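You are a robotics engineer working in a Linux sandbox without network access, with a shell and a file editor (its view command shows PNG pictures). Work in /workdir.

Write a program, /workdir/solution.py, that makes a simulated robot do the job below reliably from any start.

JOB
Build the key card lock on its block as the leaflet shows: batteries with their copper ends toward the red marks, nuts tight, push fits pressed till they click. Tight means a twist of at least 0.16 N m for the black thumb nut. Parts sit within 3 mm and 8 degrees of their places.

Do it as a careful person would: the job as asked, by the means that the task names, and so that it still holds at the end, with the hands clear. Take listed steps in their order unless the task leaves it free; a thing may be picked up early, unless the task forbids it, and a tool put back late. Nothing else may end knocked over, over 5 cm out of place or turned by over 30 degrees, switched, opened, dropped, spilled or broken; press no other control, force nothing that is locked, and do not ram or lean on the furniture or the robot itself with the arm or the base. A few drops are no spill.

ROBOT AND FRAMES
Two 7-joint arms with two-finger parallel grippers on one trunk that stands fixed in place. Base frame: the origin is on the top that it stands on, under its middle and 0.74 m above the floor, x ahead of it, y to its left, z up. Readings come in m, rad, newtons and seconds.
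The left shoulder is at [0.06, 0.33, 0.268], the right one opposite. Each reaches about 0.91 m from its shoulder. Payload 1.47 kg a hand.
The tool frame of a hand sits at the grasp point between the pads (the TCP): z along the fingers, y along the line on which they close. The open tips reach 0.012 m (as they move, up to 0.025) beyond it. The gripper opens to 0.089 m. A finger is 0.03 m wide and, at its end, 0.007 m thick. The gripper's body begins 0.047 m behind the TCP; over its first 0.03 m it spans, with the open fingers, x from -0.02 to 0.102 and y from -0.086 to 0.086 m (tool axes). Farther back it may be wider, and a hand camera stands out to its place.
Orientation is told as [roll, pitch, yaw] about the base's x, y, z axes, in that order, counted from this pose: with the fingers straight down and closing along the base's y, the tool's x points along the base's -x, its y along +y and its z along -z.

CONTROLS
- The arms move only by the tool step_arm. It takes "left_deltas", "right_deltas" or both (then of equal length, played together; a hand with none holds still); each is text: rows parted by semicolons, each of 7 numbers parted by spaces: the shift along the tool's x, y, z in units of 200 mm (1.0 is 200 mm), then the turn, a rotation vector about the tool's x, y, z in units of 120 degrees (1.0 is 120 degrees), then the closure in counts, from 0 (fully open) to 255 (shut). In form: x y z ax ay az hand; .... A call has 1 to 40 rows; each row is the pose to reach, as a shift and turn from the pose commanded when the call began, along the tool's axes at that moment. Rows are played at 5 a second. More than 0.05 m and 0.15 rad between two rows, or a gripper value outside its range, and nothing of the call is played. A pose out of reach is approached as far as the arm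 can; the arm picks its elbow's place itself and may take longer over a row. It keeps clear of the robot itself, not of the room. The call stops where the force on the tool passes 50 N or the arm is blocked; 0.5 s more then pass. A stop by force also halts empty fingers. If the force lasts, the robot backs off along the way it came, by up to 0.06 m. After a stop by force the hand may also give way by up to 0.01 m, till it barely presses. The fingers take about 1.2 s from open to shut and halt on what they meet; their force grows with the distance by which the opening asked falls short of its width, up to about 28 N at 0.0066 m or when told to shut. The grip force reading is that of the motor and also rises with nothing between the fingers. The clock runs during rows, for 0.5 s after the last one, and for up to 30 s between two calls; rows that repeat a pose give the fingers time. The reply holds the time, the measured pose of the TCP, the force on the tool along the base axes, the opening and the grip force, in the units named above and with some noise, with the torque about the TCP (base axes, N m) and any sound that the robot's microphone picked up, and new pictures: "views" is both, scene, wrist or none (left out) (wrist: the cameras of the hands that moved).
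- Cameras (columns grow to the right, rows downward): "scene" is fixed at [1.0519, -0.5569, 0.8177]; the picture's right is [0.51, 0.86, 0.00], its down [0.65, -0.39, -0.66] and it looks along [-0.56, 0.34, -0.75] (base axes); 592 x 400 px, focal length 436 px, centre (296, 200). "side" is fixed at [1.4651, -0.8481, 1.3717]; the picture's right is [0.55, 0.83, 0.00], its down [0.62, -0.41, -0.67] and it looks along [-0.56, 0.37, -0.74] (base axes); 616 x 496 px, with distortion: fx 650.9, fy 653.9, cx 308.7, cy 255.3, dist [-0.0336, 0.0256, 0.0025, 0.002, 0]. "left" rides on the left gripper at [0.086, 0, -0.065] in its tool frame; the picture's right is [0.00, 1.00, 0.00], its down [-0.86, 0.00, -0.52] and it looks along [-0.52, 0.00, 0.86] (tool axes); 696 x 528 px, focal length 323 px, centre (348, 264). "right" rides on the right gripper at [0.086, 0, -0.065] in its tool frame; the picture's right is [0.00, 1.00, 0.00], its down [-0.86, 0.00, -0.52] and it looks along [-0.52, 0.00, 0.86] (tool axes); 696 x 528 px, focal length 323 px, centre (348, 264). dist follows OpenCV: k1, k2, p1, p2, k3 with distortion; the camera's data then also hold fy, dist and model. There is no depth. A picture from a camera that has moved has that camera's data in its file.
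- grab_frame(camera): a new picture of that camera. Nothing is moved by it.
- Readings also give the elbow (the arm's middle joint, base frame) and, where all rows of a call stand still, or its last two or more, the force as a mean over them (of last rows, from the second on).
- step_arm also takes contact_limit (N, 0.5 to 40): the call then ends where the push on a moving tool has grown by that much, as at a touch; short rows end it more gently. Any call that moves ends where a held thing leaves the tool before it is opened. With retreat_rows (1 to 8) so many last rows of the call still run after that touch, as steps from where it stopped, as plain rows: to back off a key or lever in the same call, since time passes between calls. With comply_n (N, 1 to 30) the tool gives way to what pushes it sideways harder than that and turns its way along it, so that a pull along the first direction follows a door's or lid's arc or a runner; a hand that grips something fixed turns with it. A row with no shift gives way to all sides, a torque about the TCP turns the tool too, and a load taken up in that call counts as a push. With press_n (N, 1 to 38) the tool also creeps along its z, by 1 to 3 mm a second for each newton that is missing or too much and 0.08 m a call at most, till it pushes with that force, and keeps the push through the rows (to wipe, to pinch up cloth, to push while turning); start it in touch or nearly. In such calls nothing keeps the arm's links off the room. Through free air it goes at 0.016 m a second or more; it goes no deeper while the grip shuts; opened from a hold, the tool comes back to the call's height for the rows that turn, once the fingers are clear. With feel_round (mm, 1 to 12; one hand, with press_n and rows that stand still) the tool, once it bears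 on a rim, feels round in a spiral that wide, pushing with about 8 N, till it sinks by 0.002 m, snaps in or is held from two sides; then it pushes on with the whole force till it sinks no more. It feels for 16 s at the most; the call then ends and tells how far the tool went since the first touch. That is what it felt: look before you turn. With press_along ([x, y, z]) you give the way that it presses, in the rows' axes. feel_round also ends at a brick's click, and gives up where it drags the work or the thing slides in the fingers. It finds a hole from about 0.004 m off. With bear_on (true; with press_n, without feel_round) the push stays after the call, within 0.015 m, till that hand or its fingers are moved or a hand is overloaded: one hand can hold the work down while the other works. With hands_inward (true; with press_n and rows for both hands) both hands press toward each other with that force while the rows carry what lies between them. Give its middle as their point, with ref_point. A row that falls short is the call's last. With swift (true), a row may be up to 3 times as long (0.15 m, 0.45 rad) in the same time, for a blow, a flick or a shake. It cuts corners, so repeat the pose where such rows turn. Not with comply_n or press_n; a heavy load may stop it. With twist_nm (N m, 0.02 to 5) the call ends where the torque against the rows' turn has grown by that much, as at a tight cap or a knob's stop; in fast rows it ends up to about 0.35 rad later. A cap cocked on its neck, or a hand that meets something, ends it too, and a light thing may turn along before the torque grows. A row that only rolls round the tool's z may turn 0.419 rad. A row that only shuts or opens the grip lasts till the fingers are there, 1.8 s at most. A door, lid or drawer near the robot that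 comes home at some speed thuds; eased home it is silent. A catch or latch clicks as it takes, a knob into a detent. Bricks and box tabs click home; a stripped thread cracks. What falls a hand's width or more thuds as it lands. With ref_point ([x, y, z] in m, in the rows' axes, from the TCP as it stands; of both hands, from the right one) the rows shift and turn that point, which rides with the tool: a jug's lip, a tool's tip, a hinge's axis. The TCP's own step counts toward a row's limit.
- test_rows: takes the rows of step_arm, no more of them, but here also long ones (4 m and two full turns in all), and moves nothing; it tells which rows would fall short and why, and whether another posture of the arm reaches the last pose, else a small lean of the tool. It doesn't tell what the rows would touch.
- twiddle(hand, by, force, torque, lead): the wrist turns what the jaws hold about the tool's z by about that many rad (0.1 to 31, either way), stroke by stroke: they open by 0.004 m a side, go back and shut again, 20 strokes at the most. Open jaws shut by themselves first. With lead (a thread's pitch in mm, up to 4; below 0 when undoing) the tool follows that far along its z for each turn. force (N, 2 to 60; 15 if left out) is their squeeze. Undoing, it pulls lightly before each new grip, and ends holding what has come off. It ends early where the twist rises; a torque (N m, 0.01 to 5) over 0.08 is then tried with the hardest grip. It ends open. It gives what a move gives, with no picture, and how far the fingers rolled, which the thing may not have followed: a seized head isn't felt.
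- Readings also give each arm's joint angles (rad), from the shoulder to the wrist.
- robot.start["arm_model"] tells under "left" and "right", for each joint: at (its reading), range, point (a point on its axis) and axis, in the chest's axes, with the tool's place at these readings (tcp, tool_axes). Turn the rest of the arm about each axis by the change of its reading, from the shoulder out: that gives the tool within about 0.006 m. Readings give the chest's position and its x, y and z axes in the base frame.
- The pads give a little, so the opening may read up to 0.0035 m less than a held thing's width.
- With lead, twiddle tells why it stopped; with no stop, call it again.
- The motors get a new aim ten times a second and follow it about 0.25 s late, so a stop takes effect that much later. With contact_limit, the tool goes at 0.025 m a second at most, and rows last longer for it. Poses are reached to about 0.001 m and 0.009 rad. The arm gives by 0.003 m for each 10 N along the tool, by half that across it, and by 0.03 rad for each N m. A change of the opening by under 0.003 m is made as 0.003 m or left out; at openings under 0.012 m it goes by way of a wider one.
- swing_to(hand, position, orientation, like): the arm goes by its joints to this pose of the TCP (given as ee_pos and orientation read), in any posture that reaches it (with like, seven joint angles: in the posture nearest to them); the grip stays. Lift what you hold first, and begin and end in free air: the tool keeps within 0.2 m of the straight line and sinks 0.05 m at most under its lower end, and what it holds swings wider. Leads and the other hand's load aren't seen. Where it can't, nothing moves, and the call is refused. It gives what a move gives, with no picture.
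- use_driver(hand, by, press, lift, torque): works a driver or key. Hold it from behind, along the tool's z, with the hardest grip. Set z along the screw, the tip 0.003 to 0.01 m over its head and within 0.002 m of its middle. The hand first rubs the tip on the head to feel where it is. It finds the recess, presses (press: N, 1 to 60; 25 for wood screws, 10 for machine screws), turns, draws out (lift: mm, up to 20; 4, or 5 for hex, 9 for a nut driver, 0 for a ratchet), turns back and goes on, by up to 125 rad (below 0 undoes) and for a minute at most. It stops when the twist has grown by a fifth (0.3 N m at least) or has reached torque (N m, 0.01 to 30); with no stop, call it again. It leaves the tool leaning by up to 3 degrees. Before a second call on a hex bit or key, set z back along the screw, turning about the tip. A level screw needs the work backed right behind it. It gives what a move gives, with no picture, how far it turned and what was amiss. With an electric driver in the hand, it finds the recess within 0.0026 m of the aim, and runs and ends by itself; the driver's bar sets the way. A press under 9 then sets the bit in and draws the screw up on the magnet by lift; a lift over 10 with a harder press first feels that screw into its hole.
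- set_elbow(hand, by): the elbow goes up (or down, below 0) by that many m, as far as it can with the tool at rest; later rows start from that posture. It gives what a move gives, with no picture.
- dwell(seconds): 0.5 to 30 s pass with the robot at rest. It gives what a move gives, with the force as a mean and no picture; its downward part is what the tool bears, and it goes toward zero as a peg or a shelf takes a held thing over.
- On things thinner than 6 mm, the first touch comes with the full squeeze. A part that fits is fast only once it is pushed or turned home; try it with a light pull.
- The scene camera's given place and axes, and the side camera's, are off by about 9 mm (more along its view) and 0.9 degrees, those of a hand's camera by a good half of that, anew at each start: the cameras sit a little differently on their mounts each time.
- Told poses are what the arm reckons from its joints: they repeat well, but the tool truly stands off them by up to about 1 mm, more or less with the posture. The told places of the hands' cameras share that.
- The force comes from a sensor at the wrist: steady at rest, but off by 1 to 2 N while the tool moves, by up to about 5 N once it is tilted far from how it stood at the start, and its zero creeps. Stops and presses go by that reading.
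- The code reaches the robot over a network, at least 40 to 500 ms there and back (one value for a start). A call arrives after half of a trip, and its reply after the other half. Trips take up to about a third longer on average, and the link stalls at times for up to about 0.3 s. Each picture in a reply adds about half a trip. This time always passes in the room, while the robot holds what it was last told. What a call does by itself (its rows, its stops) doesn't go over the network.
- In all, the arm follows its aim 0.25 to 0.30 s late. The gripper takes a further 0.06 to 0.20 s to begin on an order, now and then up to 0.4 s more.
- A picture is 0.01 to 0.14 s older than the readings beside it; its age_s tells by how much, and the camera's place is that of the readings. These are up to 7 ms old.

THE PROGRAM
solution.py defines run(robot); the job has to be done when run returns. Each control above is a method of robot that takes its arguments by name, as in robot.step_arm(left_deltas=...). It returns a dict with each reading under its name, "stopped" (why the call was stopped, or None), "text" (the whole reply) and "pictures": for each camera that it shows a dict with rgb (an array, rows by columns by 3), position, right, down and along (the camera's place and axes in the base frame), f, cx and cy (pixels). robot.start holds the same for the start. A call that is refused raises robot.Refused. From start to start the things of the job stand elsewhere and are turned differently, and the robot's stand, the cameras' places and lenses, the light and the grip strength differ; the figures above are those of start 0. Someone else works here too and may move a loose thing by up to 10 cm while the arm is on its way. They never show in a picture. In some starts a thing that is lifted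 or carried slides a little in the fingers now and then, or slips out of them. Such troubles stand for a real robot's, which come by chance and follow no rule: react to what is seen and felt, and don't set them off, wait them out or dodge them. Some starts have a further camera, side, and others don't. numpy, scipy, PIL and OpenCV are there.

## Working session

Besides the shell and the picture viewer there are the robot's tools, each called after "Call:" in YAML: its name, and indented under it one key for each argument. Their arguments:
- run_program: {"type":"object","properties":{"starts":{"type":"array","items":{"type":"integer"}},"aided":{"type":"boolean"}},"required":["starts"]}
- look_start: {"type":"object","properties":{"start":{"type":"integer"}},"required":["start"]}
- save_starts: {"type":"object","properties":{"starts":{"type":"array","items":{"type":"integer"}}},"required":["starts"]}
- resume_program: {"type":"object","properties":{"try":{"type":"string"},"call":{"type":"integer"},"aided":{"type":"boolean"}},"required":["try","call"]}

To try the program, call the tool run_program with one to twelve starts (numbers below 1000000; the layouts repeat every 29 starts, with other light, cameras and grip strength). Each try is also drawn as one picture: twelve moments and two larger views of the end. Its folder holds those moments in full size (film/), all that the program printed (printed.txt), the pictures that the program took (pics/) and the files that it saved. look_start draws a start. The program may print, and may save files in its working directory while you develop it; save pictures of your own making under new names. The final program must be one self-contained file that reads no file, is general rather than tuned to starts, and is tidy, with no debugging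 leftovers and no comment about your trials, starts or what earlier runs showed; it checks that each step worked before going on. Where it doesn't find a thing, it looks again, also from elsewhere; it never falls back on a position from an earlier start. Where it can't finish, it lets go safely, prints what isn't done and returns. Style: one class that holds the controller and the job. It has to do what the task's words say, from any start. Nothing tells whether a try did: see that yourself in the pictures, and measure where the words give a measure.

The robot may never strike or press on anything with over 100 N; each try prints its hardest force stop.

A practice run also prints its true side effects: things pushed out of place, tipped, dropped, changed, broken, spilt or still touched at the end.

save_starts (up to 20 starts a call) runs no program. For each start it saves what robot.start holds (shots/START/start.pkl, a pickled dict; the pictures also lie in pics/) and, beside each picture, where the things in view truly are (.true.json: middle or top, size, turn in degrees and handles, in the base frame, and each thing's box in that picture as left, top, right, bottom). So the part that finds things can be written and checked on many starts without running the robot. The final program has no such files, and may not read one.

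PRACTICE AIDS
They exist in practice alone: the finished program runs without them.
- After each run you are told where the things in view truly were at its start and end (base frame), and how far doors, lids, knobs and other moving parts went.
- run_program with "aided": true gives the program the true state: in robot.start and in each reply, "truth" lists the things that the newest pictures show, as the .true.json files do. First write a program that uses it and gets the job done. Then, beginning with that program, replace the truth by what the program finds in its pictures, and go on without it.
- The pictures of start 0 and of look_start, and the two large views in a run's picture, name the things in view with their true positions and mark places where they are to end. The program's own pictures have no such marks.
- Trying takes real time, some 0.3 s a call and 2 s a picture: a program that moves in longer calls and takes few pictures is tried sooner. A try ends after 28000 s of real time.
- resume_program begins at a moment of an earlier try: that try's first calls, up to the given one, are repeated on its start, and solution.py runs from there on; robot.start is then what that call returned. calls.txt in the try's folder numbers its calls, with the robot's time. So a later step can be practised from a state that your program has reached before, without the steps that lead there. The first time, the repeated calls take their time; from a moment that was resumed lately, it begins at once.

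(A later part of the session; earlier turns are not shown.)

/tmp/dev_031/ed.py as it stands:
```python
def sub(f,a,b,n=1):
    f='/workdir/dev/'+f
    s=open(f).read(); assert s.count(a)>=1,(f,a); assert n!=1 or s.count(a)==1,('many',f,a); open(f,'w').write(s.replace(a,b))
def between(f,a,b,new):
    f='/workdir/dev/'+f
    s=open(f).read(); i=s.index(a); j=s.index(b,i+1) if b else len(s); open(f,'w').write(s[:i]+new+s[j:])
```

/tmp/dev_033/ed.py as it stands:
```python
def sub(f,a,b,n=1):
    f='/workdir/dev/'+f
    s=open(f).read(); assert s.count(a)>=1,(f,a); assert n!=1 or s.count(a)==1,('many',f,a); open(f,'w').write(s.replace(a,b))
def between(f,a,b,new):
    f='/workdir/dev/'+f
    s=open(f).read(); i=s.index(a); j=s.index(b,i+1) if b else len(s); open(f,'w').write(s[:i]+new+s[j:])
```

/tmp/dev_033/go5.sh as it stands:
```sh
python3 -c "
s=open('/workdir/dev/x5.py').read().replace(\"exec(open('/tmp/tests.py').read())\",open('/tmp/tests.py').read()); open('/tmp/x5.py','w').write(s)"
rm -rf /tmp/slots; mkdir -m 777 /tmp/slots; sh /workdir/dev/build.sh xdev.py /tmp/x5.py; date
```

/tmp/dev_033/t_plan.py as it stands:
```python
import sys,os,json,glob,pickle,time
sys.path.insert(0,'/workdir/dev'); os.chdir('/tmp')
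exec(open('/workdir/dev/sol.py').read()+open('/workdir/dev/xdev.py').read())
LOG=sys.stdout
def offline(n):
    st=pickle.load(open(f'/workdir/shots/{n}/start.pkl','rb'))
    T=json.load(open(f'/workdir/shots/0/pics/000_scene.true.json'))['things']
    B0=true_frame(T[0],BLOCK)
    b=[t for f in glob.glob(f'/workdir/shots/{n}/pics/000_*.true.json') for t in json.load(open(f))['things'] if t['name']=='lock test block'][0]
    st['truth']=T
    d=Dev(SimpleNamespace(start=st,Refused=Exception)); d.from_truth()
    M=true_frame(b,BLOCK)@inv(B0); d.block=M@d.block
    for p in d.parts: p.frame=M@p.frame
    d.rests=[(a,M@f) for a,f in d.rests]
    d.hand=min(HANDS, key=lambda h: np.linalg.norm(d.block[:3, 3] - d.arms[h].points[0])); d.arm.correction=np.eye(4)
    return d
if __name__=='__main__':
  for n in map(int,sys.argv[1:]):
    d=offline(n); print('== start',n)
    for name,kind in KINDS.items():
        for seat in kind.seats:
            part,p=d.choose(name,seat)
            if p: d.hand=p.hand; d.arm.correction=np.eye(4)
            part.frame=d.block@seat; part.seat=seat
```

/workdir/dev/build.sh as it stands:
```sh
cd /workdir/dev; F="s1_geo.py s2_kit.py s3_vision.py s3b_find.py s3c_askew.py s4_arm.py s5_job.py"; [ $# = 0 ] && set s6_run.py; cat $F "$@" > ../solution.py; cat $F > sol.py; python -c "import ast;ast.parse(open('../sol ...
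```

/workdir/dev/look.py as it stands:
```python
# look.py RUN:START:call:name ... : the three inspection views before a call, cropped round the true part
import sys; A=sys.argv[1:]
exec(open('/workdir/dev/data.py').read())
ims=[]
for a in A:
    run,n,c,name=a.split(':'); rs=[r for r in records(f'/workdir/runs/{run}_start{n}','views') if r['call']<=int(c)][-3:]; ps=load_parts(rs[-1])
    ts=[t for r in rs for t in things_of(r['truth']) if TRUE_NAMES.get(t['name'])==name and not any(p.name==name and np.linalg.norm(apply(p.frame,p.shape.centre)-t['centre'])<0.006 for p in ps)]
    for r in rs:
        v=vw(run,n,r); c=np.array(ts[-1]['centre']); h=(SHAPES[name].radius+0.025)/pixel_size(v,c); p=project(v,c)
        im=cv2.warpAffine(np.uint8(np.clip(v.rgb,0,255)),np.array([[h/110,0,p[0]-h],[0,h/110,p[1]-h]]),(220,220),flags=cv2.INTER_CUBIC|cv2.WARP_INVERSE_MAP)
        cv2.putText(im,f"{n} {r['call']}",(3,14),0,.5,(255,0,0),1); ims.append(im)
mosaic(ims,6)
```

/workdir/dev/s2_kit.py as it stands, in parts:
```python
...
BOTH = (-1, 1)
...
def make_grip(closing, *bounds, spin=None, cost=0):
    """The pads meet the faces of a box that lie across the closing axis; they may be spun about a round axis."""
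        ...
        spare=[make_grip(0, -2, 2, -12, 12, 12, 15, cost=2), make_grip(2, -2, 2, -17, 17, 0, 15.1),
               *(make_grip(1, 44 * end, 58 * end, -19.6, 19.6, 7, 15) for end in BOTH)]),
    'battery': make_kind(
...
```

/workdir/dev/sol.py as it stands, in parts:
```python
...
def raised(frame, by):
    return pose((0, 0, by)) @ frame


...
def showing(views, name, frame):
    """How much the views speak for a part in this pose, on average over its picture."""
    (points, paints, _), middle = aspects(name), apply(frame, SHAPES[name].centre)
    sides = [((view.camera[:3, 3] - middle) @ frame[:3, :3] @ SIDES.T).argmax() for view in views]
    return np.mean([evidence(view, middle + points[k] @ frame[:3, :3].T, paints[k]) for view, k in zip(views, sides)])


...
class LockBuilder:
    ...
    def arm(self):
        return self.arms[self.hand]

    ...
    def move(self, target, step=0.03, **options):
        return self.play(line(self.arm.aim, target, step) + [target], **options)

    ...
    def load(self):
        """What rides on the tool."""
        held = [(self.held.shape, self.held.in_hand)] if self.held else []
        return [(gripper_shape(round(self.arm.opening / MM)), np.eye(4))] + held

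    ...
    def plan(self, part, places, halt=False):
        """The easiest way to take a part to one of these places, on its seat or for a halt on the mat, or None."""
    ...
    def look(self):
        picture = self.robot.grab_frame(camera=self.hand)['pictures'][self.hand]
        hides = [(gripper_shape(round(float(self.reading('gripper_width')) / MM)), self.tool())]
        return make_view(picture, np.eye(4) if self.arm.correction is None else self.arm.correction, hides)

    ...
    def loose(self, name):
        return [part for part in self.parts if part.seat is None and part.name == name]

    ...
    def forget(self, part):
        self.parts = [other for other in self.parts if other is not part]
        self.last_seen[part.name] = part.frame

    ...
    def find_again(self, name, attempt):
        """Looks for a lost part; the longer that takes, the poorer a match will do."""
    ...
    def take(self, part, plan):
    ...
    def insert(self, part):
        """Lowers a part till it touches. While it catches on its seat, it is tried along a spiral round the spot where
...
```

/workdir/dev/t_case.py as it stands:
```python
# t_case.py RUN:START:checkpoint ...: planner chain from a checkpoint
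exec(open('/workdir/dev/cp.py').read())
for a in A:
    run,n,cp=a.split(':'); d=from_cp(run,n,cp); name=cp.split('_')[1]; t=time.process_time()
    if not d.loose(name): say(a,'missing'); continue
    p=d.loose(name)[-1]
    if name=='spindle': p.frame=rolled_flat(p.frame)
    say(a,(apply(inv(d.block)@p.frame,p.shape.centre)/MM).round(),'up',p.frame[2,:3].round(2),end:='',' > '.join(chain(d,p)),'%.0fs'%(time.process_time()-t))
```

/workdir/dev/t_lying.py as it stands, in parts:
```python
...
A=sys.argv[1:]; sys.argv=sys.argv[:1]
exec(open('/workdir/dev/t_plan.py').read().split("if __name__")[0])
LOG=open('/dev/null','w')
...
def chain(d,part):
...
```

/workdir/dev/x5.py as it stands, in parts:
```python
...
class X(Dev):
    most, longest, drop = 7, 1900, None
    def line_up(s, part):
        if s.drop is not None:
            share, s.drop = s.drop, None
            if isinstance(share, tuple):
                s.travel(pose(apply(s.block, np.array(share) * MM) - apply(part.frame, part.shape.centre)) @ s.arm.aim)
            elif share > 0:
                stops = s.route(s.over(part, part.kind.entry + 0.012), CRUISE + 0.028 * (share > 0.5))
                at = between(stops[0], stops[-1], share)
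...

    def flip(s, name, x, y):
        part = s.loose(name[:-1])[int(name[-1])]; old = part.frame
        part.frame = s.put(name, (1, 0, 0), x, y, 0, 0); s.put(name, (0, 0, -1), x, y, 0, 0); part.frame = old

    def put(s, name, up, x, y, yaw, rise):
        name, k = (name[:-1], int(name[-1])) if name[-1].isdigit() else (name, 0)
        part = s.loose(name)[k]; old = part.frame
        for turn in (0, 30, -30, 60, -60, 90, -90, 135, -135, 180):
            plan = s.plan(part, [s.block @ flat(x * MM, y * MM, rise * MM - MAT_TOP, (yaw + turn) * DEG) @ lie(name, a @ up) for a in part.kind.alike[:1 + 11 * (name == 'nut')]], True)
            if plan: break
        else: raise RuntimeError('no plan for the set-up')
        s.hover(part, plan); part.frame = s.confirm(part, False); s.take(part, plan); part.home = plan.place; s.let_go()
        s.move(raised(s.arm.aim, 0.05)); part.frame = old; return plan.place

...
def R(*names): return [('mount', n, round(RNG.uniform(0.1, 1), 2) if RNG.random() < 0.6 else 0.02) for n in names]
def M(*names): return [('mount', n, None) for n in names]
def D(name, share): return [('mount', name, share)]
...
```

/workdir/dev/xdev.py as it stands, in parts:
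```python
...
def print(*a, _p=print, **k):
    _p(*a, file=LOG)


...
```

```bash
cd /workdir && cat > /tmp/e3.py <<'E'
import sys; sys.path.insert(0,'/workdir/dev')
from ed import *
sub('s2_kit.py','''               *(make_grip(1, 44 * end, 58 * end, -19.6, 19.6, 7, 15) for end in BOTH)]),''','''               make_grip(1, -12, 12, -19.6, 19.6, 0, 6),
               *(make_grip(1, 44 * end, 58 * end, -19.6, 19.6, 7, 15) for end in BOTH)]),''')
E
python3 /tmp/e3.py && sh dev/build.sh && export OMP_NUM_THREADS=1; (python3 dev/t_lying.py holder3,spindle,follower,nut,turn > /tmp/o1.txt 2>&1; python3 dev/t_plan.py 0 9 22 | cut -c1-70 | awk '{printf "%s %s %s %s; ", $2,$3,$5,$7} /lever/{print ""}' >> /tmp/o1.txt) & python3 dev/t_lying.py lever,battery,cover012,reader01; wait; cat /tmp/o1.txt
```

```text
lever0 [0 r22 NONE 4s] [3 r15 D r1 g0 33/30 0s] [9 r22 D l0 g0 6/7 0s] [22 r8 D l1 g0 16/17 0s]
lever1 [0 r8 h r6 g2 38/38 t90 > h r9 g2 30/60 t180 > h r8 g2 52/38 t90 > D r8 g1 15/75 18s] [3 r19 h r7 g2 45/45 t90 > h r9 g2 30/60 t180 > h r8 g2 52/38 t90 > D r8 g1 15/75 20s] [9 r38 D l6 g0 17/75 1s] [22 r47 h l2 g0 21/21 t90 > D l8 g0 46/90 7s]
lever2 [0 r28 h r6 g2 30/30 t90 > D r7 g0 39/90 8s] [3 r17 h r6 g2 30/30 t90 > D r7 g0 39/90 8s] [9 r53 D l8 g1 15/75 1s] [22 r8 D l9 g0 54/90 1s]
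lever3 [0 r49 NONE 1s] [3 r10 h r7 g2 37/37 t180 > h r9 g2 30/60 t90 > D r8 g0 39/90 8s] [9 r36 h l8 g2 52/38 t90 > D l8 g1 15/75 4s] [22 r19 h r10 g2 60/30 t90 > D l8 g0 46/90 4s]
battery0 [0 r30 D r1 g0 0/0 0s] [3 r9 D r3 g0 15/15 1s] [9 r17 D l0 g0 0/0 0s] [22 r19 D l4 g0 15/15 1s]
cover0 [0 r13 D r0 g0 0/0 0s] [3 r18 D r0 g0 0/0 0s] [9 r13 D l0 g0 0/0 0s] [22 r26 D l0 g0 0/0 0s]
cover1 [0 r8 h r7 g2 0/45 t45 > D r1 g0 0/0 9s] [3 r18 h r7 g2 0/45 t45 > D r1 g0 0/0 9s] [9 r10 h l5 g2 0/0 t90 > h l4 g2 0/0 t90 > h l4 g2 0/0 t90 > h l4 g2 0/0 t90 > h l4 g2 0/0 t90 > h l4 g2 0/0 t90 > h l4 g2 0/0 t90 > h l4 g2 0/0 t90 > LOOP 107s] [22 r15 h l7 g2 0/45 t45 > D l1 g0 0/0 8s]
cover2 [0 r10 h r6 g2 0/45 t45 > D r0 g0 0/0 7s] [3 r14 h r6 g2 0/45 t45 > D r0 g0 0/0 7s] [9 r35 h l4 g2 0/0 t90 > h l4 g2 0/0 t90 > h l4 g2 0/0 t90 > h l4 g2 0/0 t90 > h l4 g2 0/0 t90 > h l4 g2 0/0 t90 > h l4 g2 0/0 t90 > h l4 g2 0/0 t90 > LOOP 106s] [22 r17 h l7 g2 0/45 t45 > D l0 g0 0/0 7s]
reader0 [0 r16 D r2 g0 2/15 0s] [3 r13 D r1 g0 6/8 0s] [9 r34 D l4 g0 24/37 0s] [22 r13 D l4 g0 13/0 0s]
reader1 [0 r46 h r6 g0 59/32 t13 > D r2 g0 6/8 3s] [3 r15 h r6 g0 22/54 t28 > D r2 g0 6/8 8s] [9 r9 h l0 g0 16/16 t104 > h r7 g0 59/32 t13 > D l2 g0 6/7 14s] [22 r19 h l9 g1 7/59 t38 > D l2 g0 6/8 4s]
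holder3 [0 r11 h r11 g3 52/53 t75 > D r1 g0 0/0 4s] [3 r42 h r12 g3 60/45 t75 > D r1 g0 0/0 4s] [9 r80 h r11 g3 60/45 t75 > D l2 g0 15/15 2s] [22 r46 h l10 g3 60/45 t75 > D l2 g0 0/0 2s]
spindle0 [0 r11 D r2 g1 30/30 1s] [3 r26 D r0 g0 7/7 0s] [9 r24 D l0 g0 0/0 0s] [22 r13 D l1 g0 7/8 0s]
spindle1 [0 r26 D r6 g1 45/45 1s] [3 r36 h r10 g3 15/15 t90 > D r5 g1 15/75 8s] [9 r11 D l6 g1 30/60 1s] [22 r14 h l10 g2 30/60 t0 > D l0 g0 0/0 5s]
follower0 [0 r57 h r7 g1 30/30 t0 > D r1 g0 7/7 5s] [3 r22 D r2 g0 23/23 0s] [9 r44 D l1 g0 0/0 0s] [22 r52 D l2 g0 0/0 0s]
follower1 [0 r36 h r6 g0 22/53 t15 > D r1 g0 0/0 3s] [3 r10 h r5 g2 8/7 t90 > h r3 g0 60/15 t15 > D r1 g0 0/0 51s] [9 r46 h l3 g0 15/40 t35 > D l2 g0 0/0 13s] [22 r19 h l7 g1 15/56 t35 > D l1 g0 0/0 10s]
follower2 [0 r50 h r8 g1 30/30 t180 > h r9 g1 60/15 t105 > h r4 g0 52/23 t15 > D r1 g0 0/0 18s] [3 r10 h r9 g1 45/45 t180 > h r8 g1 60/15 t105 > h r3 g0 60/15 t15 > D r1 g0 0/0 25s] [9 r31 h l8 g1 52/23 t105 > h l4 g0 45/30 t15 > D l2 g0 0/0 7s] [22 r38 h l3 g0 8/8 t180 > h l10 g1 60/45 t75 > D l1 g0 0/0 8s]
nut0 [0 r48 D r0 g0 0/0 1s] [3 r50 D r0 g0 0/0 1s] [9 r17 D l0 g0 0/0 1s] [22 r60 D l0 g0 0/0 1s]
nut1 [0 r80 h r3 g0 15/60 t15 > D r0 g0 0/0 4s] [3 r48 h r2 g0 7/58 t25 > D r0 g0 0/0 6s] [9 r51 h l2 g0 0/45 t45 > D l0 g0 0/0 11s] [22 r47 h l3 g0 15/60 t15 > D l0 g0 0/0 4s]
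nut2 [0 r80 h r7 g1 52/23 t105 > h r2 g0 7/58 t25 > D r0 g0 0/0 12s] [3 r69 h r8 g1 22/53 t105 > h r3 g0 15/60 t15 > D r0 g0 0/0 8s] [9 r71 h l1 g0 0/0 t180 > h l10 g1 38/38 t105 > h l4 g0 37/27 t25 > D l0 g0 0/0 31s] [22 r57 h l4 g0 60/15 t105 > h l3 g0 15/60 t15 > D l0 g0 0/0 8s]
turn0 [0 r80 D r1 g0 7/7 0s] [3 r13 D r1 g0 15/15 0s] [9 r80 D l0 g0 0/0 0s] [22 r80 D l0 g0 0/0 0s]
turn1 [0 r7 h r9 g1 58/32 t35 > D r1 g0 7/7 1s] [3 r48 h r5 g1 2/2 t125 > h r10 g1 58/32 t35 > D r0 g0 0/0 2s] [9 r80 h l9 g1 43/38 t45 > D l0 g0 0/0 3s] [22 r80 h l10 g1 58/32 t35 > D l1 g0 0/0 1s]
start 0  ; holder right 0.82 0/0; battery right 1.48 0/0; battery right 0.50 0/0; battery right 1.22 0/15; battery right 2.92 8/17; reader right 0.00 0/0; motor right 0.39 0/0; follower right 2.32 30/30; spindle right 1.01 23/23; cover right 0.00 0/0; nut right 0.27 0/0; nut right 0.27 0/0; turn right 0.80 7/7; lever right 3.52 45/45; 
start 9  ; holder right 2.40 0/0; battery right 1.19 0/0; battery right 0.25 0/0; battery right 0.77 0/15; battery right 1.63 0/15; reader right 0.97 7/7; motor left 1.81 7/7; follower left 0.71 0/0; spindle left 0.00 0/0; cover left 0.00 0/0; nut left 0.33 0/0; nut left 0.28 0/0; turn left 0.27 0/0; lever left 0.00 0/0; 
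start 22  ; holder left 1.86 15/15; battery left 2.27 8/17; battery left 0.40 7/7; battery left 3.88 22/27; battery left 4.88 23/27; reader left 0.00 0/0; motor left 0.39 0/0; follower left 1.96 8/8; spindle left 0.57 8/8; cover left 0.00 0/0; nut left 0.27 0/0; nut left 0.27 0/0; turn left 0.52 0/0; lever left 1.00 21/21; 
```

```bash
cd /workdir && cat > /tmp/e4.py <<'E'
import sys; sys.path.insert(0,'/workdir/dev')
from ed import *
between('x5.py','    def flip(s','    def put(s','''    def flip(s, name, x, y):
        part = s.loose(name[:-1])[int(name[-1])]; old = part.frame
        part.frame = s.put(name, (0.966, 0, 0.259), x, y, 0, 0); s.forget(part); s.find_again('nut', 0)
        s.put('nut1', (0.259, 0, -0.966), x, y, 0, 0); s.loose('nut')[1].frame = old

''')
sub('x5.py','s.take(part, plan); part.home = plan.place','s.take(part, plan); s.move(raised(s.arm.aim, 0.022), 0.008); part.home = plan.place')
E
python3 /tmp/e4.py; cat > /tmp/k.py <<'E'
import json,glob
for n in range(29):
    b=[t for f in glob.glob(f'/workdir/shots/{n}/pics/000_*.true.json') for t in json.load(open(f))['things'] if t['name']=='lock test block']
    if b: print(n,[round(x,3) for x in b[0]['centre'][:2]],b[0]['yaw'],end=' | ')
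E
python3 /tmp/k.py
```

```text
0 [0.581, -0.098] 8.0 | 1 [0.526, -0.096] 9.0 | 2 [0.574, -0.222] -4.0 | 3 [0.555, -0.109] 10.0 | 4 [0.559, -0.105] 7.0 | 5 [0.537, -0.228] -5.0 | 6 [0.535, -0.253] -6.0 | 7 [0.548, -0.289] -13.0 | 8 [0.526, -0.101] 8.0 | 9 [0.528, 0.159] 81.0 | 10 [0.537, -0.238] -6.0 | 11 [0.524, -0.173] 1.0 | 12 [0.546, -0.224] -4.0 | 13 [0.552, -0.199] 1.0 | 14 [0.535, -0.177] 1.0 | 16 [0.538, -0.189] 1.0 | 17 [0.544, -0.107] 4.0 | 18 [0.545, -0.061] 13.0 | 19 [0.56, -0.079] 12.0 | 20 [0.486, -0.204] 96.0 | 21 [0.544, -0.118] 10.0 | 22 [0.474, 0.083] 164.0 | 23 [0.57, -0.108] 7.0 | 24 [0.576, -0.198] 1.0 | 25 [0.531, -0.11] 1.0 | 26 [0.614, -0.24] -7.0 | 27 [0.586, -0.146] 5.0 | 28 [0.533, -0.165] 0.0 | 
```

```bash
cd /workdir && cat > /tmp/tests.py <<'E'
NUTS = M('cover') + [('put', 'nut0', (0.966, 0, 0.259), -20, -130, 20, 0), ('flip', 'nut1', 90, -125)] + M('nut', 'nut') + R('turn')
GAP1 = D('holder', (-125, -67, 62)) + D('battery', (-100, -67, 62)) + D('reader', (-60, -67, 66)) + D('motor', (15, -67, 66))
GAP2 = D('reader', (-40, -67, 66)) + D('motor', (15, -67, 66)) + D('follower', (150, -67, 62)) + D('spindle', (150, -67, 85))
FAR = R('follower', 'spindle') + M('cover') + R('lever', 'nut', 'nut')
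TESTS = {
  (0.586, -0.146): NUTS, (0.526, -0.096): NUTS,
  (0.570, -0.108): GAP1, (0.533, -0.165): GAP1, (0.474, 0.083): GAP1,
  (0.576, -0.198): GAP2, (0.531, -0.110): GAP2,
  (0.574, -0.222): FAR, (0.555, -0.109): FAR, (0.486, -0.204): FAR,
}
E
cp /tmp/tests.py dev/tests_035.py; sed -i 's/most, longest, drop = 7, 1900, None/most, longest, drop = 8, 1600, None/' dev/x5.py
sh dev/go5.sh
```

```text
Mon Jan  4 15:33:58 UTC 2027
```

Call:
run_program:
  starts: [226,227,228,230,231,233,234,235,252,254]
  aided: true

```text
start 226: the program ran to its end; ended at 1644 s after 843 calls; force stops 0; side effects: none; picture: runs/035_start226/film.png
truly, at the start (base frame, m): lock test block middle [0.57, -0.108, 0.051], turned 7.0 degrees; brass follower middle [0.811, -0.105, 0.015], turned -13.0 degrees; square spindle middle [0.828, -0.19, 0.033], turned 7.0 degrees; lock cover middle [0.585, -0.224, 0.025], turned 7.0 degrees; battery holder middle [0.307, -0.299, 0.016], turned 11.0 degrees; lock battery middle [0.246, -0.179, 0.015], turned 7.0 degrees; lock battery middle [0.33, -0.168, 0.015], turned -173.0 degrees; lock battery middle [0.253, -0.234, 0.015], turned -173.0 degrees; lock battery middle [0.338, -0.222, 0.015], turned 7.0 degrees; card reader module middle [0.458, -0.324, 0.019], turned 7.0 degrees; clutch motor middle [0.536, -0.314, 0.017], turned 77.0 degrees; black thumb nut middle [0.62, -0.303, 0.015], turned 7.0 degrees; black thumb nut middle [0.682, -0.295, 0.015], turned 7.0 degrees; lever handle middle [0.898, -0.15, 0.029], turned 7.0 degrees; privacy turn middle [0.749, -0.286, 0.02], turned 37.0 degrees; door lock kit board middle [0.579, -0.182, 0.016], turned 7.0 degrees
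truly, at the end (base frame, m): lock test block middle [0.57, -0.108, 0.051], turned 7.0 degrees; brass follower middle [0.811, -0.105, 0.015], turned -13.0 degrees; square spindle middle [0.828, -0.19, 0.033], turned 7.0 degrees; lock cover middle [0.589, -0.253, 0.025], turned 7.0 degrees; battery holder middle [0.494, -0.118, 0.059], turned 8.0 degrees; lock battery middle [0.246, -0.179, 0.015], turned 7.0 degrees; lock battery middle [0.489, -0.181, 0.015], turned 175.0 degrees; lock battery middle [0.253, -0.233, 0.015], turned -173.0 degrees; lock battery middle [0.467, -0.13, 0.062], turned 7.0 degrees; card reader module middle [0.551, -0.175, 0.022], turned 7.0 degrees; clutch motor middle [0.536, -0.314, 0.017], turned 77.0 degrees; black thumb nut middle [0.621, -0.303, 0.015], turned 7.0 degrees; black thumb nut middle [0.682, -0.295, 0.015], turned 7.0 degrees; lever handle middle [0.898, -0.15, 0.029], turned 7.0 degrees; privacy turn middle [0.75, -0.286, 0.02], turned 37.0 degrees; door lock kit board middle [0.58, -0.182, 0.016], turned 7.0 degrees

start 227: the program ran to its end; ended at 1648 s after 958 calls; force stops 0; side effects: none; picture: runs/035_start227/film.png
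truly, at the start (base frame, m): lock test block middle [0.576, -0.198, 0.051], turned 1.0 degrees; brass follower middle [0.817, -0.223, 0.015], turned -19.0 degrees; square spindle middle [0.823, -0.309, 0.033], turned 1.0 degrees; lock cover middle [0.578, -0.315, 0.025], turned 1.0 degrees; battery holder middle [0.294, -0.357, 0.016], turned 5.0 degrees; lock battery middle [0.247, -0.231, 0.015], turned 1.0 degrees; lock battery middle [0.332, -0.23, 0.015], turned -179.0 degrees; lock battery middle [0.248, -0.286, 0.015], turned -179.0 degrees; lock battery middle [0.333, -0.285, 0.015], turned 1.0 degrees; card reader module middle [0.44, -0.4, 0.019], turned 1.0 degrees; clutch motor middle [0.519, -0.399, 0.017], turned 71.0 degrees; black thumb nut middle [0.604, -0.398, 0.015], turned 1.0 degrees; black thumb nut middle [0.666, -0.397, 0.015], turned 1.0 degrees; lever handle middle [0.898, -0.277, 0.029], turned 1.0 degrees; privacy turn middle [0.734, -0.396, 0.02], turned 31.0 degrees; door lock leaflet middle [0.646, 0.063, 0.133], turned -15.0 degrees
truly, at the end (base frame, m): lock test block middle [0.577, -0.198, 0.051], turned 1.0 degrees; brass follower middle [0.671, -0.197, 0.058], turned 1.0 degrees; square spindle middle [0.823, -0.309, 0.033], turned 1.0 degrees; lock cover middle [0.578, -0.349, 0.025], turned 1.0 degrees; battery holder middle [0.294, -0.357, 0.016], turned 5.0 degrees; lock battery middle [0.247, -0.231, 0.015], turned 1.0 degrees; lock battery middle [0.332, -0.23, 0.015], turned -179.0 degrees; lock battery middle [0.248, -0.286, 0.015], turned -179.0 degrees; lock battery middle [0.333, -0.285, 0.015], turned 1.0 degrees; card reader module middle [0.588, -0.198, 0.061], turned 1.0 degrees; clutch motor middle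 [0.634, -0.197, 0.06], turned 0.0 degrees; black thumb nut middle [0.604, -0.398, 0.015], turned 1.0 degrees; black thumb nut middle [0.666, -0.397, 0.015], turned 1.0 degrees; lever handle middle [0.898, -0.277, 0.029], turned 1.0 degrees; privacy turn middle [0.734, -0.396, 0.02], turned 31.0 degrees; door lock kit board middle [0.578, -0.273, 0.016], turned 1.0 degrees

start 228: the program ran to its end; ended at 1763 s after 980 calls; force stops 0; side effects: none; picture: runs/035_start228/film.png
truly, at the start (base frame, m): lock test block middle [0.531, -0.11, 0.051], turned 1.0 degrees; brass follower middle [0.772, -0.134, 0.015], turned -19.0 degrees; square spindle middle [0.778, -0.221, 0.033], turned 1.0 degrees; lock cover middle [0.533, -0.227, 0.025], turned 1.0 degrees; battery holder middle [0.249, -0.27, 0.016], turned 5.0 degrees; lock battery middle [0.202, -0.144, 0.015], turned 1.0 degrees; lock battery middle [0.287, -0.142, 0.015], turned -179.0 degrees; lock battery middle [0.203, -0.199, 0.015], turned -179.0 degrees; lock battery middle [0.288, -0.197, 0.015], turned 1.0 degrees; card reader module middle [0.396, -0.312, 0.019], turned 1.0 degrees; clutch motor middle [0.475, -0.311, 0.017], turned 71.0 degrees; black thumb nut middle [0.56, -0.31, 0.015], turned 1.0 degrees; black thumb nut middle [0.622, -0.309, 0.015], turned 1.0 degrees; lever handle middle [0.853, -0.189, 0.029], turned 1.0 degrees; privacy turn middle [0.69, -0.307, 0.02], turned 31.0 degrees; door lock leaflet middle [0.503, 0.137, 0.133], turned 4.0 degrees
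truly, at the end (base frame, m): lock test block middle [0.531, -0.109, 0.051], turned 1.0 degrees; brass follower middle [0.299, -0.079, 0.015], turned 152.0 degrees; square spindle middle [0.778, -0.221, 0.033], turned 1.0 degrees; lock cover middle [0.515, -0.261, 0.025], turned 1.0 degrees; battery holder middle [0.249, -0.27, 0.016], turned 5.0 degrees; lock battery middle [0.202, -0.144, 0.015], turned 1.0 degrees; lock battery middle [0.287, -0.142, 0.015], turned -179.0 degrees; lock battery middle [0.203, -0.199, 0.015], turned -179.0 degrees; lock battery middle [0.288, -0.197, 0.015], turned 1.0 degrees; card reader module middle [0.503, -0.175, 0.022], turned 1.0 degrees; clutch motor middle [0.475, -0.311, 0.017], turned 71.0 degrees; black thumb nut middle [0.56, -0.31, 0.015], turned 1.0 degrees; black thumb nut middle [0.622, -0.309, 0.015], turned 1.0 degrees; lever handle middle [0.853, -0.189, 0.029], turned 1.0 degrees; privacy turn middle [0.69, -0.307, 0.02], turned 31.0 degrees; door lock kit board middle [0.533, -0.185, 0.016], turned 1.0 degrees

start 230: the program ran to its end; ended at 1597 s after 818 calls; force stops 0; side effects: none; picture: runs/035_start230/film.png
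truly, at the start (base frame, m): lock test block middle [0.586, -0.146, 0.051], turned 5.0 degrees; brass follower middle [0.828, -0.153, 0.015], turned -15.0 degrees; square spindle middle [0.84, -0.239, 0.033], turned 5.0 degrees; lock cover middle [0.596, -0.262, 0.025], turned 5.0 degrees; battery holder middle [0.316, -0.325, 0.016], turned 9.0 degrees; lock battery middle [0.26, -0.202, 0.015], turned 5.0 degrees; lock battery middle [0.345, -0.195, 0.015], turned -175.0 degrees; lock battery middle [0.265, -0.257, 0.015], turned -175.0 degrees; lock battery middle [0.35, -0.25, 0.015], turned 5.0 degrees; card reader module middle [0.465, -0.357, 0.019], turned 5.0 degrees; clutch motor middle [0.544, -0.35, 0.017], turned 75.0 degrees; black thumb nut middle [0.629, -0.343, 0.015], turned 5.0 degrees; black thumb nut middle [0.69, -0.337, 0.015], turned 5.0 degrees; lever handle middle [0.912, -0.202, 0.029], turned 5.0 degrees; privacy turn middle [0.758, -0.332, 0.02], turned 35.0 degrees; door lock leaflet middle [0.508, 0.119, 0.133], turned 21.0 degrees
truly, at the end (base frame, m): lock test block middle [0.586, -0.146, 0.051], turned 5.0 degrees; brass follower middle [0.828, -0.153, 0.015], turned -15.0 degrees; square spindle middle [0.841, -0.239, 0.033], turned 5.0 degrees; lock cover middle [0.587, -0.146, 0.065], turned 5.0 degrees; battery holder middle [0.316, -0.325, 0.016], turned 9.0 degrees; lock battery middle [0.26, -0.202, 0.015], turned 5.0 degrees; lock battery middle [0.345, -0.195, 0.015], turned -175.0 degrees; lock battery middle [0.265, -0.257, 0.015], turned -175.0 degrees; lock battery middle [0.35, -0.25, 0.015], turned 5.0 degrees; card reader module middle [0.465, -0.357, 0.019], turned 5.0 degrees; clutch motor middle [0.544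, -0.35, 0.017], turned 75.0 degrees; black thumb nut middle [0.438, -0.159, 0.089], turned -179.0 degrees; black thumb nut middle [0.625, -0.143, 0.089], turned -128.0 degrees; lever handle middle [0.913, -0.202, 0.029], turned 5.0 degrees; privacy turn middle [0.608, -0.275, 0.017], turned -172.0 degrees; door lock kit board middle [0.593, -0.22, 0.016], turned 5.0 degrees

start 231: the program ran to its end; ended at 1848 s after 897 calls; force stops 0; side effects: none; picture: runs/035_start231/film.png
truly, at the start (base frame, m): lock test block middle [0.533, -0.165, 0.051], turned 0.0 degrees; brass follower middle [0.773, -0.194, 0.015], turned -20.0 degrees; square spindle middle [0.778, -0.281, 0.033], turned 0.0 degrees; lock cover middle [0.533, -0.282, 0.025], turned 0.0 degrees; battery holder middle [0.247, -0.318, 0.016], turned 4.0 degrees; lock battery middle [0.203, -0.191, 0.015], turned 0.0 degrees; lock battery middle [0.288, -0.192, 0.015], turned 180.0 degrees; lock battery middle [0.203, -0.246, 0.015], turned 180.0 degrees; lock battery middle [0.288, -0.247, 0.015], turned 0.0 degrees; card reader module middle [0.393, -0.364, 0.019], turned 0.0 degrees; clutch motor middle [0.472, -0.365, 0.017], turned 70.0 degrees; black thumb nut middle [0.557, -0.365, 0.015], turned 0.0 degrees; black thumb nut middle [0.619, -0.365, 0.015], turned 0.0 degrees; lever handle middle [0.853, -0.251, 0.029], turned 0.0 degrees; privacy turn middle [0.687, -0.366, 0.02], turned 30.0 degrees; door lock leaflet middle [0.646, 0.056, 0.133], turned 0.0 degrees
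truly, at the end (base frame, m): lock test block middle [0.533, -0.165, 0.051], turned 0.0 degrees; brass follower middle [0.773, -0.194, 0.015], turned -20.0 degrees; square spindle middle [0.778, -0.281, 0.033], turned 0.0 degrees; lock cover middle [0.533, -0.319, 0.025], turned 0.0 degrees; battery holder middle [0.456, -0.165, 0.059], turned 0.0 degrees; lock battery middle [0.203, -0.191, 0.015], turned 0.0 degrees; lock battery middle [0.428, -0.173, 0.062], turned -1.0 degrees; lock battery middle [0.203, -0.246, 0.015], turned 180.0 degrees; lock battery middle [0.288, -0.247, 0.015], turned 0.0 degrees; card reader module middle [0.301, -0.13, 0.015], turned 180.0 degrees; clutch motor middle [0.472, -0.365, 0.017], turned 70.0 degrees; black thumb nut middle [0.557, -0.365, 0.015], turned 0.0 degrees; black thumb nut middle [0.619, -0.365, 0.015], turned 0.0 degrees; lever handle middle [0.853, -0.251, 0.029], turned 0.0 degrees; privacy turn middle [0.687, -0.366, 0.02], turned 30.0 degrees; door lock kit board middle [0.533, -0.24, 0.016], turned 0.0 degrees

start 233: the program ran to its end; ended at 1282 s after 541 calls; force stops 0; side effects: none; picture: runs/035_start233/film.png
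truly, at the start (base frame, m): lock test block middle [0.526, -0.096, 0.051], turned 9.0 degrees; brass follower middle [0.767, -0.085, 0.015], turned -11.0 degrees; square spindle middle [0.786, -0.17, 0.033], turned 9.0 degrees; lock cover middle [0.545, -0.211, 0.025], turned 9.0 degrees; battery holder middle [0.27, -0.295, 0.016], turned 13.0 degrees; lock battery middle [0.205, -0.178, 0.015], turned 9.0 degrees; lock battery middle [0.288, -0.164, 0.015], turned -171.0 degrees; lock battery middle [0.213, -0.232, 0.015], turned -171.0 degrees; lock battery middle [0.297, -0.218, 0.015], turned 9.0 degrees; card reader module middle [0.421, -0.316, 0.019], turned 9.0 degrees; clutch motor middle [0.499, -0.303, 0.017], turned 79.0 degrees; black thumb nut middle [0.583, -0.289, 0.015], turned 9.0 degrees; black thumb nut middle [0.644, -0.279, 0.015], turned 9.0 degrees; lever handle middle [0.855, -0.127, 0.029], turned 9.0 degrees; privacy turn middle [0.711, -0.268, 0.02], turned 39.0 degrees; door lock leaflet middle [0.503, 0.139, 0.133], turned 6.0 degrees
truly, at the end (base frame, m): lock test block middle [0.526, -0.096, 0.051], turned 9.0 degrees; brass follower middle [0.767, -0.085, 0.015], turned -11.0 degrees; square spindle middle [0.786, -0.17, 0.033], turned 9.0 degrees; lock cover middle [0.526, -0.096, 0.065], turned 9.0 degrees; battery holder middle [0.27, -0.295, 0.016], turned 13.0 degrees; lock battery middle [0.205, -0.178, 0.015], turned 9.0 degrees; lock battery middle [0.288, -0.164, 0.015], turned -171.0 degrees; lock battery middle [0.213, -0.232, 0.015], turned -171.0 degrees; lock battery middle [0.298, -0.218, 0.015], turned 9.0 degrees; card reader module middle [0.421, -0.316, 0.019], turned 9.0 degrees; clutch motor middle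 [0.521, -0.255, 0.017], turned 95.0 degrees; black thumb nut middle [0.379, -0.121, 0.089], turned -61.0 degrees; black thumb nut middle [0.564, -0.09, 0.089], turned 170.0 degrees; lever handle middle [0.855, -0.127, 0.029], turned 9.0 degrees; privacy turn middle [0.662, -0.074, 0.094], turned 10.0 degrees; door lock kit board middle [0.538, -0.17, 0.016], turned 9.0 degrees

start 234: the program ran to its end; ended at 1519 s after 767 calls; force stops 0; side effects: none; picture: runs/035_start234/film.png
truly, at the start (base frame, m): lock test block middle [0.574, -0.222, 0.051], turned -4.0 degrees; brass follower middle [0.811, -0.268, 0.015], turned -24.0 degrees; square spindle middle [0.81, -0.355, 0.033], turned -4.0 degrees; lock cover middle [0.565, -0.339, 0.025], turned -4.0 degrees; battery holder middle [0.278, -0.355, 0.016], turned 0.0 degrees; lock battery middle [0.243, -0.225, 0.015], turned -4.0 degrees; lock battery middle [0.328, -0.232, 0.015], turned 176.0 degrees; lock battery middle [0.239, -0.28, 0.015], turned 176.0 degrees; lock battery middle [0.324, -0.287, 0.015], turned -4.0 degrees; card reader module middle [0.421, -0.411, 0.019], turned -4.0 degrees; clutch motor middle [0.499, -0.417, 0.017], turned 66.0 degrees; black thumb nut middle [0.584, -0.423, 0.015], turned -4.0 degrees; black thumb nut middle [0.646, -0.428, 0.015], turned -4.0 degrees; lever handle middle [0.887, -0.329, 0.029], turned -4.0 degrees; privacy turn middle [0.714, -0.433, 0.02], turned 26.0 degrees; door lock leaflet middle [0.664, 0.001, 0.133], turned -9.0 degrees
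truly, at the end (base frame, m): lock test block middle [0.574, -0.222, 0.051], turned -4.0 degrees; brass follower middle [0.667, -0.229, 0.058], turned -5.0 degrees; square spindle middle [0.672, -0.231, 0.077], turned -95.0 degrees; lock cover middle [0.574, -0.223, 0.065], turned -4.0 degrees; battery holder middle [0.278, -0.355, 0.016], turned 0.0 degrees; lock battery middle [0.243, -0.225, 0.015], turned -4.0 degrees; lock battery middle [0.328, -0.232, 0.015], turned 176.0 degrees; lock battery middle [0.239, -0.28, 0.015], turned 176.0 degrees; lock battery middle [0.324, -0.287, 0.015], turned -4.0 degrees; card reader module middle [0.421, -0.411, 0.019], turned -4.0 degrees; clutch motor middle [0.499, -0.417, 0.017], turned 66.0 degrees; black thumb nut middle [0.613, -0.225, 0.089], turned -13.0 degrees; black thumb nut middle [0.425, -0.211, 0.089], turned -10.0 degrees; lever handle middle [0.668, -0.283, 0.099], turned -5.0 degrees; privacy turn middle [0.714, -0.433, 0.02], turned 26.0 degrees; door lock kit board middle [0.568, -0.297, 0.016], turned -4.0 degrees

start 235: the program ran to its end; ended at 1654 s after 895 calls; force stops 0; side effects: none; picture: runs/035_start235/film.png
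truly, at the start (base frame, m): lock test block middle [0.555, -0.109, 0.051], turned 10.0 degrees; brass follower middle [0.796, -0.097, 0.015], turned -10.0 degrees; square spindle middle [0.816, -0.182, 0.033], turned 10.0 degrees; lock cover middle [0.574, -0.224, 0.025], turned 10.0 degrees; battery holder middle [0.3, -0.309, 0.016], turned 14.0 degrees; lock battery middle [0.234, -0.191, 0.015], turned 10.0 degrees; lock battery middle [0.318, -0.177, 0.015], turned -170.0 degrees; lock battery middle [0.243, -0.245, 0.015], turned -170.0 degrees; lock battery middle [0.327, -0.231, 0.015], turned 10.0 degrees; card reader module middle [0.451, -0.329, 0.019], turned 10.0 degrees; clutch motor middle [0.529, -0.316, 0.017], turned 80.0 degrees; black thumb nut middle [0.613, -0.302, 0.015], turned 10.0 degrees; black thumb nut middle [0.674, -0.291, 0.015], turned 10.0 degrees; lever handle middle [0.884, -0.139, 0.029], turned 10.0 degrees; privacy turn middle [0.741, -0.28, 0.02], turned 40.0 degrees; door lock leaflet middle [0.501, 0.142, 0.133], turned 0.0 degrees
truly, at the end (base frame, m): lock test block middle [0.555, -0.109, 0.051], turned 10.0 degrees; brass follower middle [0.647, -0.094, 0.058], turned 12.0 degrees; square spindle middle [0.652, -0.093, 0.076], turned -166.0 degrees; lock cover middle [0.556, -0.109, 0.065], turned 9.0 degrees; battery holder middle [0.3, -0.309, 0.016], turned 14.0 degrees; lock battery middle [0.234, -0.191, 0.015], turned 10.0 degrees; lock battery middle [0.318, -0.177, 0.015], turned -170.0 degrees; lock battery middle [0.243, -0.245, 0.015], turned -170.0 degrees; lock battery middle [0.327, -0.231, 0.015], turned 10.0 degrees; card reader module middle [0.451, -0.329, 0.019], turned 10.0 degrees; clutch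 motor middle [0.529, -0.316, 0.017], turned 80.0 degrees; black thumb nut middle [0.613, -0.302, 0.015], turned 10.0 degrees; black thumb nut middle [0.674, -0.291, 0.015], turned 10.0 degrees; lever handle middle [0.559, -0.239, 0.029], turned -42.0 degrees; privacy turn middle [0.741, -0.28, 0.02], turned 40.0 degrees; door lock kit board middle [0.567, -0.183, 0.016], turned 10.0 degrees

start 252: the program ran to its end; ended at 1655 s after 995 calls; force stops 1, the hardest at 50 N; side effects: none; picture: runs/035_start252/film.png
truly, at the start (base frame, m): lock test block middle [0.486, -0.204, 0.051], turned 96.0 degrees; brass follower middle [0.49, 0.037, 0.015], turned 76.0 degrees; square spindle middle [0.576, 0.051, 0.033], turned 96.0 degrees; lock cover middle [0.602, -0.192, 0.025], turned 96.0 degrees; battery holder middle [0.669, -0.472, 0.016], turned 100.0 degrees; lock battery middle [0.547, -0.529, 0.015], turned 96.0 degrees; lock battery middle [0.539, -0.445, 0.015], turned -84.0 degrees; lock battery middle [0.602, -0.524, 0.015], turned -84.0 degrees; lock battery middle [0.593, -0.439, 0.015], turned 96.0 degrees; card reader module middle [0.699, -0.322, 0.019], turned 96.0 degrees; clutch motor middle [0.691, -0.244, 0.017], turned 166.0 degrees; black thumb nut middle [0.683, -0.159, 0.015], turned 96.0 degrees; black thumb nut middle [0.676, -0.097, 0.015], turned 96.0 degrees; lever handle middle [0.537, 0.123, 0.029], turned 96.0 degrees; privacy turn middle [0.669, -0.03, 0.02], turned 126.0 degrees; door lock leaflet middle [0.218, -0.26, 0.133], turned 97.0 degrees
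truly, at the end (base frame, m): lock test block middle [0.489, -0.203, 0.051], turned 95.0 degrees; brass follower middle [0.46, 0.051, 0.026], turned -175.0 degrees; square spindle middle [0.602, 0.012, 0.016], turned 85.0 degrees; lock cover middle [0.605, -0.192, 0.025], turned 95.0 degrees; battery holder middle [0.67, -0.472, 0.016], turned 99.0 degrees; lock battery middle [0.547, -0.529, 0.015], turned 95.0 degrees; lock battery middle [0.539, -0.445, 0.015], turned -85.0 degrees; lock battery middle [0.602, -0.524, 0.015], turned -85.0 degrees; lock battery middle [0.594, -0.439, 0.015], turned 95.0 degrees; card reader module middle [0.7, -0.322, 0.019], turned 96.0 degrees; clutch motor middle [0.693, -0.244, 0.017], turned 166.0 degrees; black thumb nut middle [0.685, -0.159, 0.015], turned 95.0 degrees; black thumb nut middle [0.679, -0.098, 0.015], turned 95.0 degrees; lever handle middle [0.543, 0.124, 0.029], turned 96.0 degrees; privacy turn middle [0.673, -0.03, 0.02], turned 125.0 degrees; door lock kit board middle [0.563, -0.196, 0.016], turned 95.0 degrees

start 254: the program ran to its end; ended at 1533 s after 851 calls; force stops 0; side effects: none; picture: runs/035_start254/film.png
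truly, at the start (base frame, m): lock test block middle [0.474, 0.083, 0.051], turned 164.0 degrees; brass follower middle [0.251, 0.175, 0.015], turned 144.0 degrees; square spindle middle [0.269, 0.26, 0.033], turned 164.0 degrees; lock cover middle [0.506, 0.195, 0.025], turned 164.0 degrees; battery holder middle [0.79, 0.155, 0.016], turned 168.0 degrees; lock battery middle [0.799, 0.02, 0.015], turned 164.0 degrees; lock battery middle [0.717, 0.043, 0.015], turned -16.0 degrees; lock battery middle [0.814, 0.073, 0.015], turned -16.0 degrees; lock battery middle [0.732, 0.096, 0.015], turned 164.0 degrees; card reader module middle [0.662, 0.238, 0.019], turned 164.0 degrees; clutch motor middle [0.586, 0.259, 0.017], turned -126.0 degrees; black thumb nut middle [0.504, 0.282, 0.015], turned 164.0 degrees; black thumb nut middle [0.444, 0.299, 0.015], turned 164.0 degrees; lever handle middle [0.189, 0.251, 0.029], turned 164.0 degrees; privacy turn middle [0.379, 0.317, 0.02], turned -166.0 degrees; door lock leaflet middle [0.354, -0.122, 0.133], turned 166.0 degrees
truly, at the end (base frame, m): lock test block middle [0.474, 0.083, 0.051], turned 164.0 degrees; brass follower middle [0.251, 0.175, 0.015], turned 144.0 degrees; square spindle middle [0.269, 0.26, 0.033], turned 164.0 degrees; lock cover middle [0.513, 0.221, 0.025], turned 164.0 degrees; battery holder middle [0.548, 0.062, 0.059], turned 164.0 degrees; lock battery middle [0.799, 0.02, 0.015], turned 164.0 degrees; lock battery middle [0.603, 0.153, 0.015], turned -27.0 degrees; lock battery middle [0.814, 0.073, 0.015], turned -16.0 degrees; lock battery middle [0.578, 0.063, 0.062], turned 165.0 degrees; card reader module middle [0.463, 0.085, 0.061], turned 164.0 degrees; clutch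 motor middle [0.419, 0.098, 0.06], turned 164.0 degrees; black thumb nut middle [0.504, 0.282, 0.015], turned 164.0 degrees; black thumb nut middle [0.444, 0.299, 0.015], turned 164.0 degrees; lever handle middle [0.189, 0.251, 0.029], turned 164.0 degrees; privacy turn middle [0.379, 0.317, 0.02], turned -166.0 degrees; door lock kit board middle [0.494, 0.155, 0.016], turned 164.0 degrees
```

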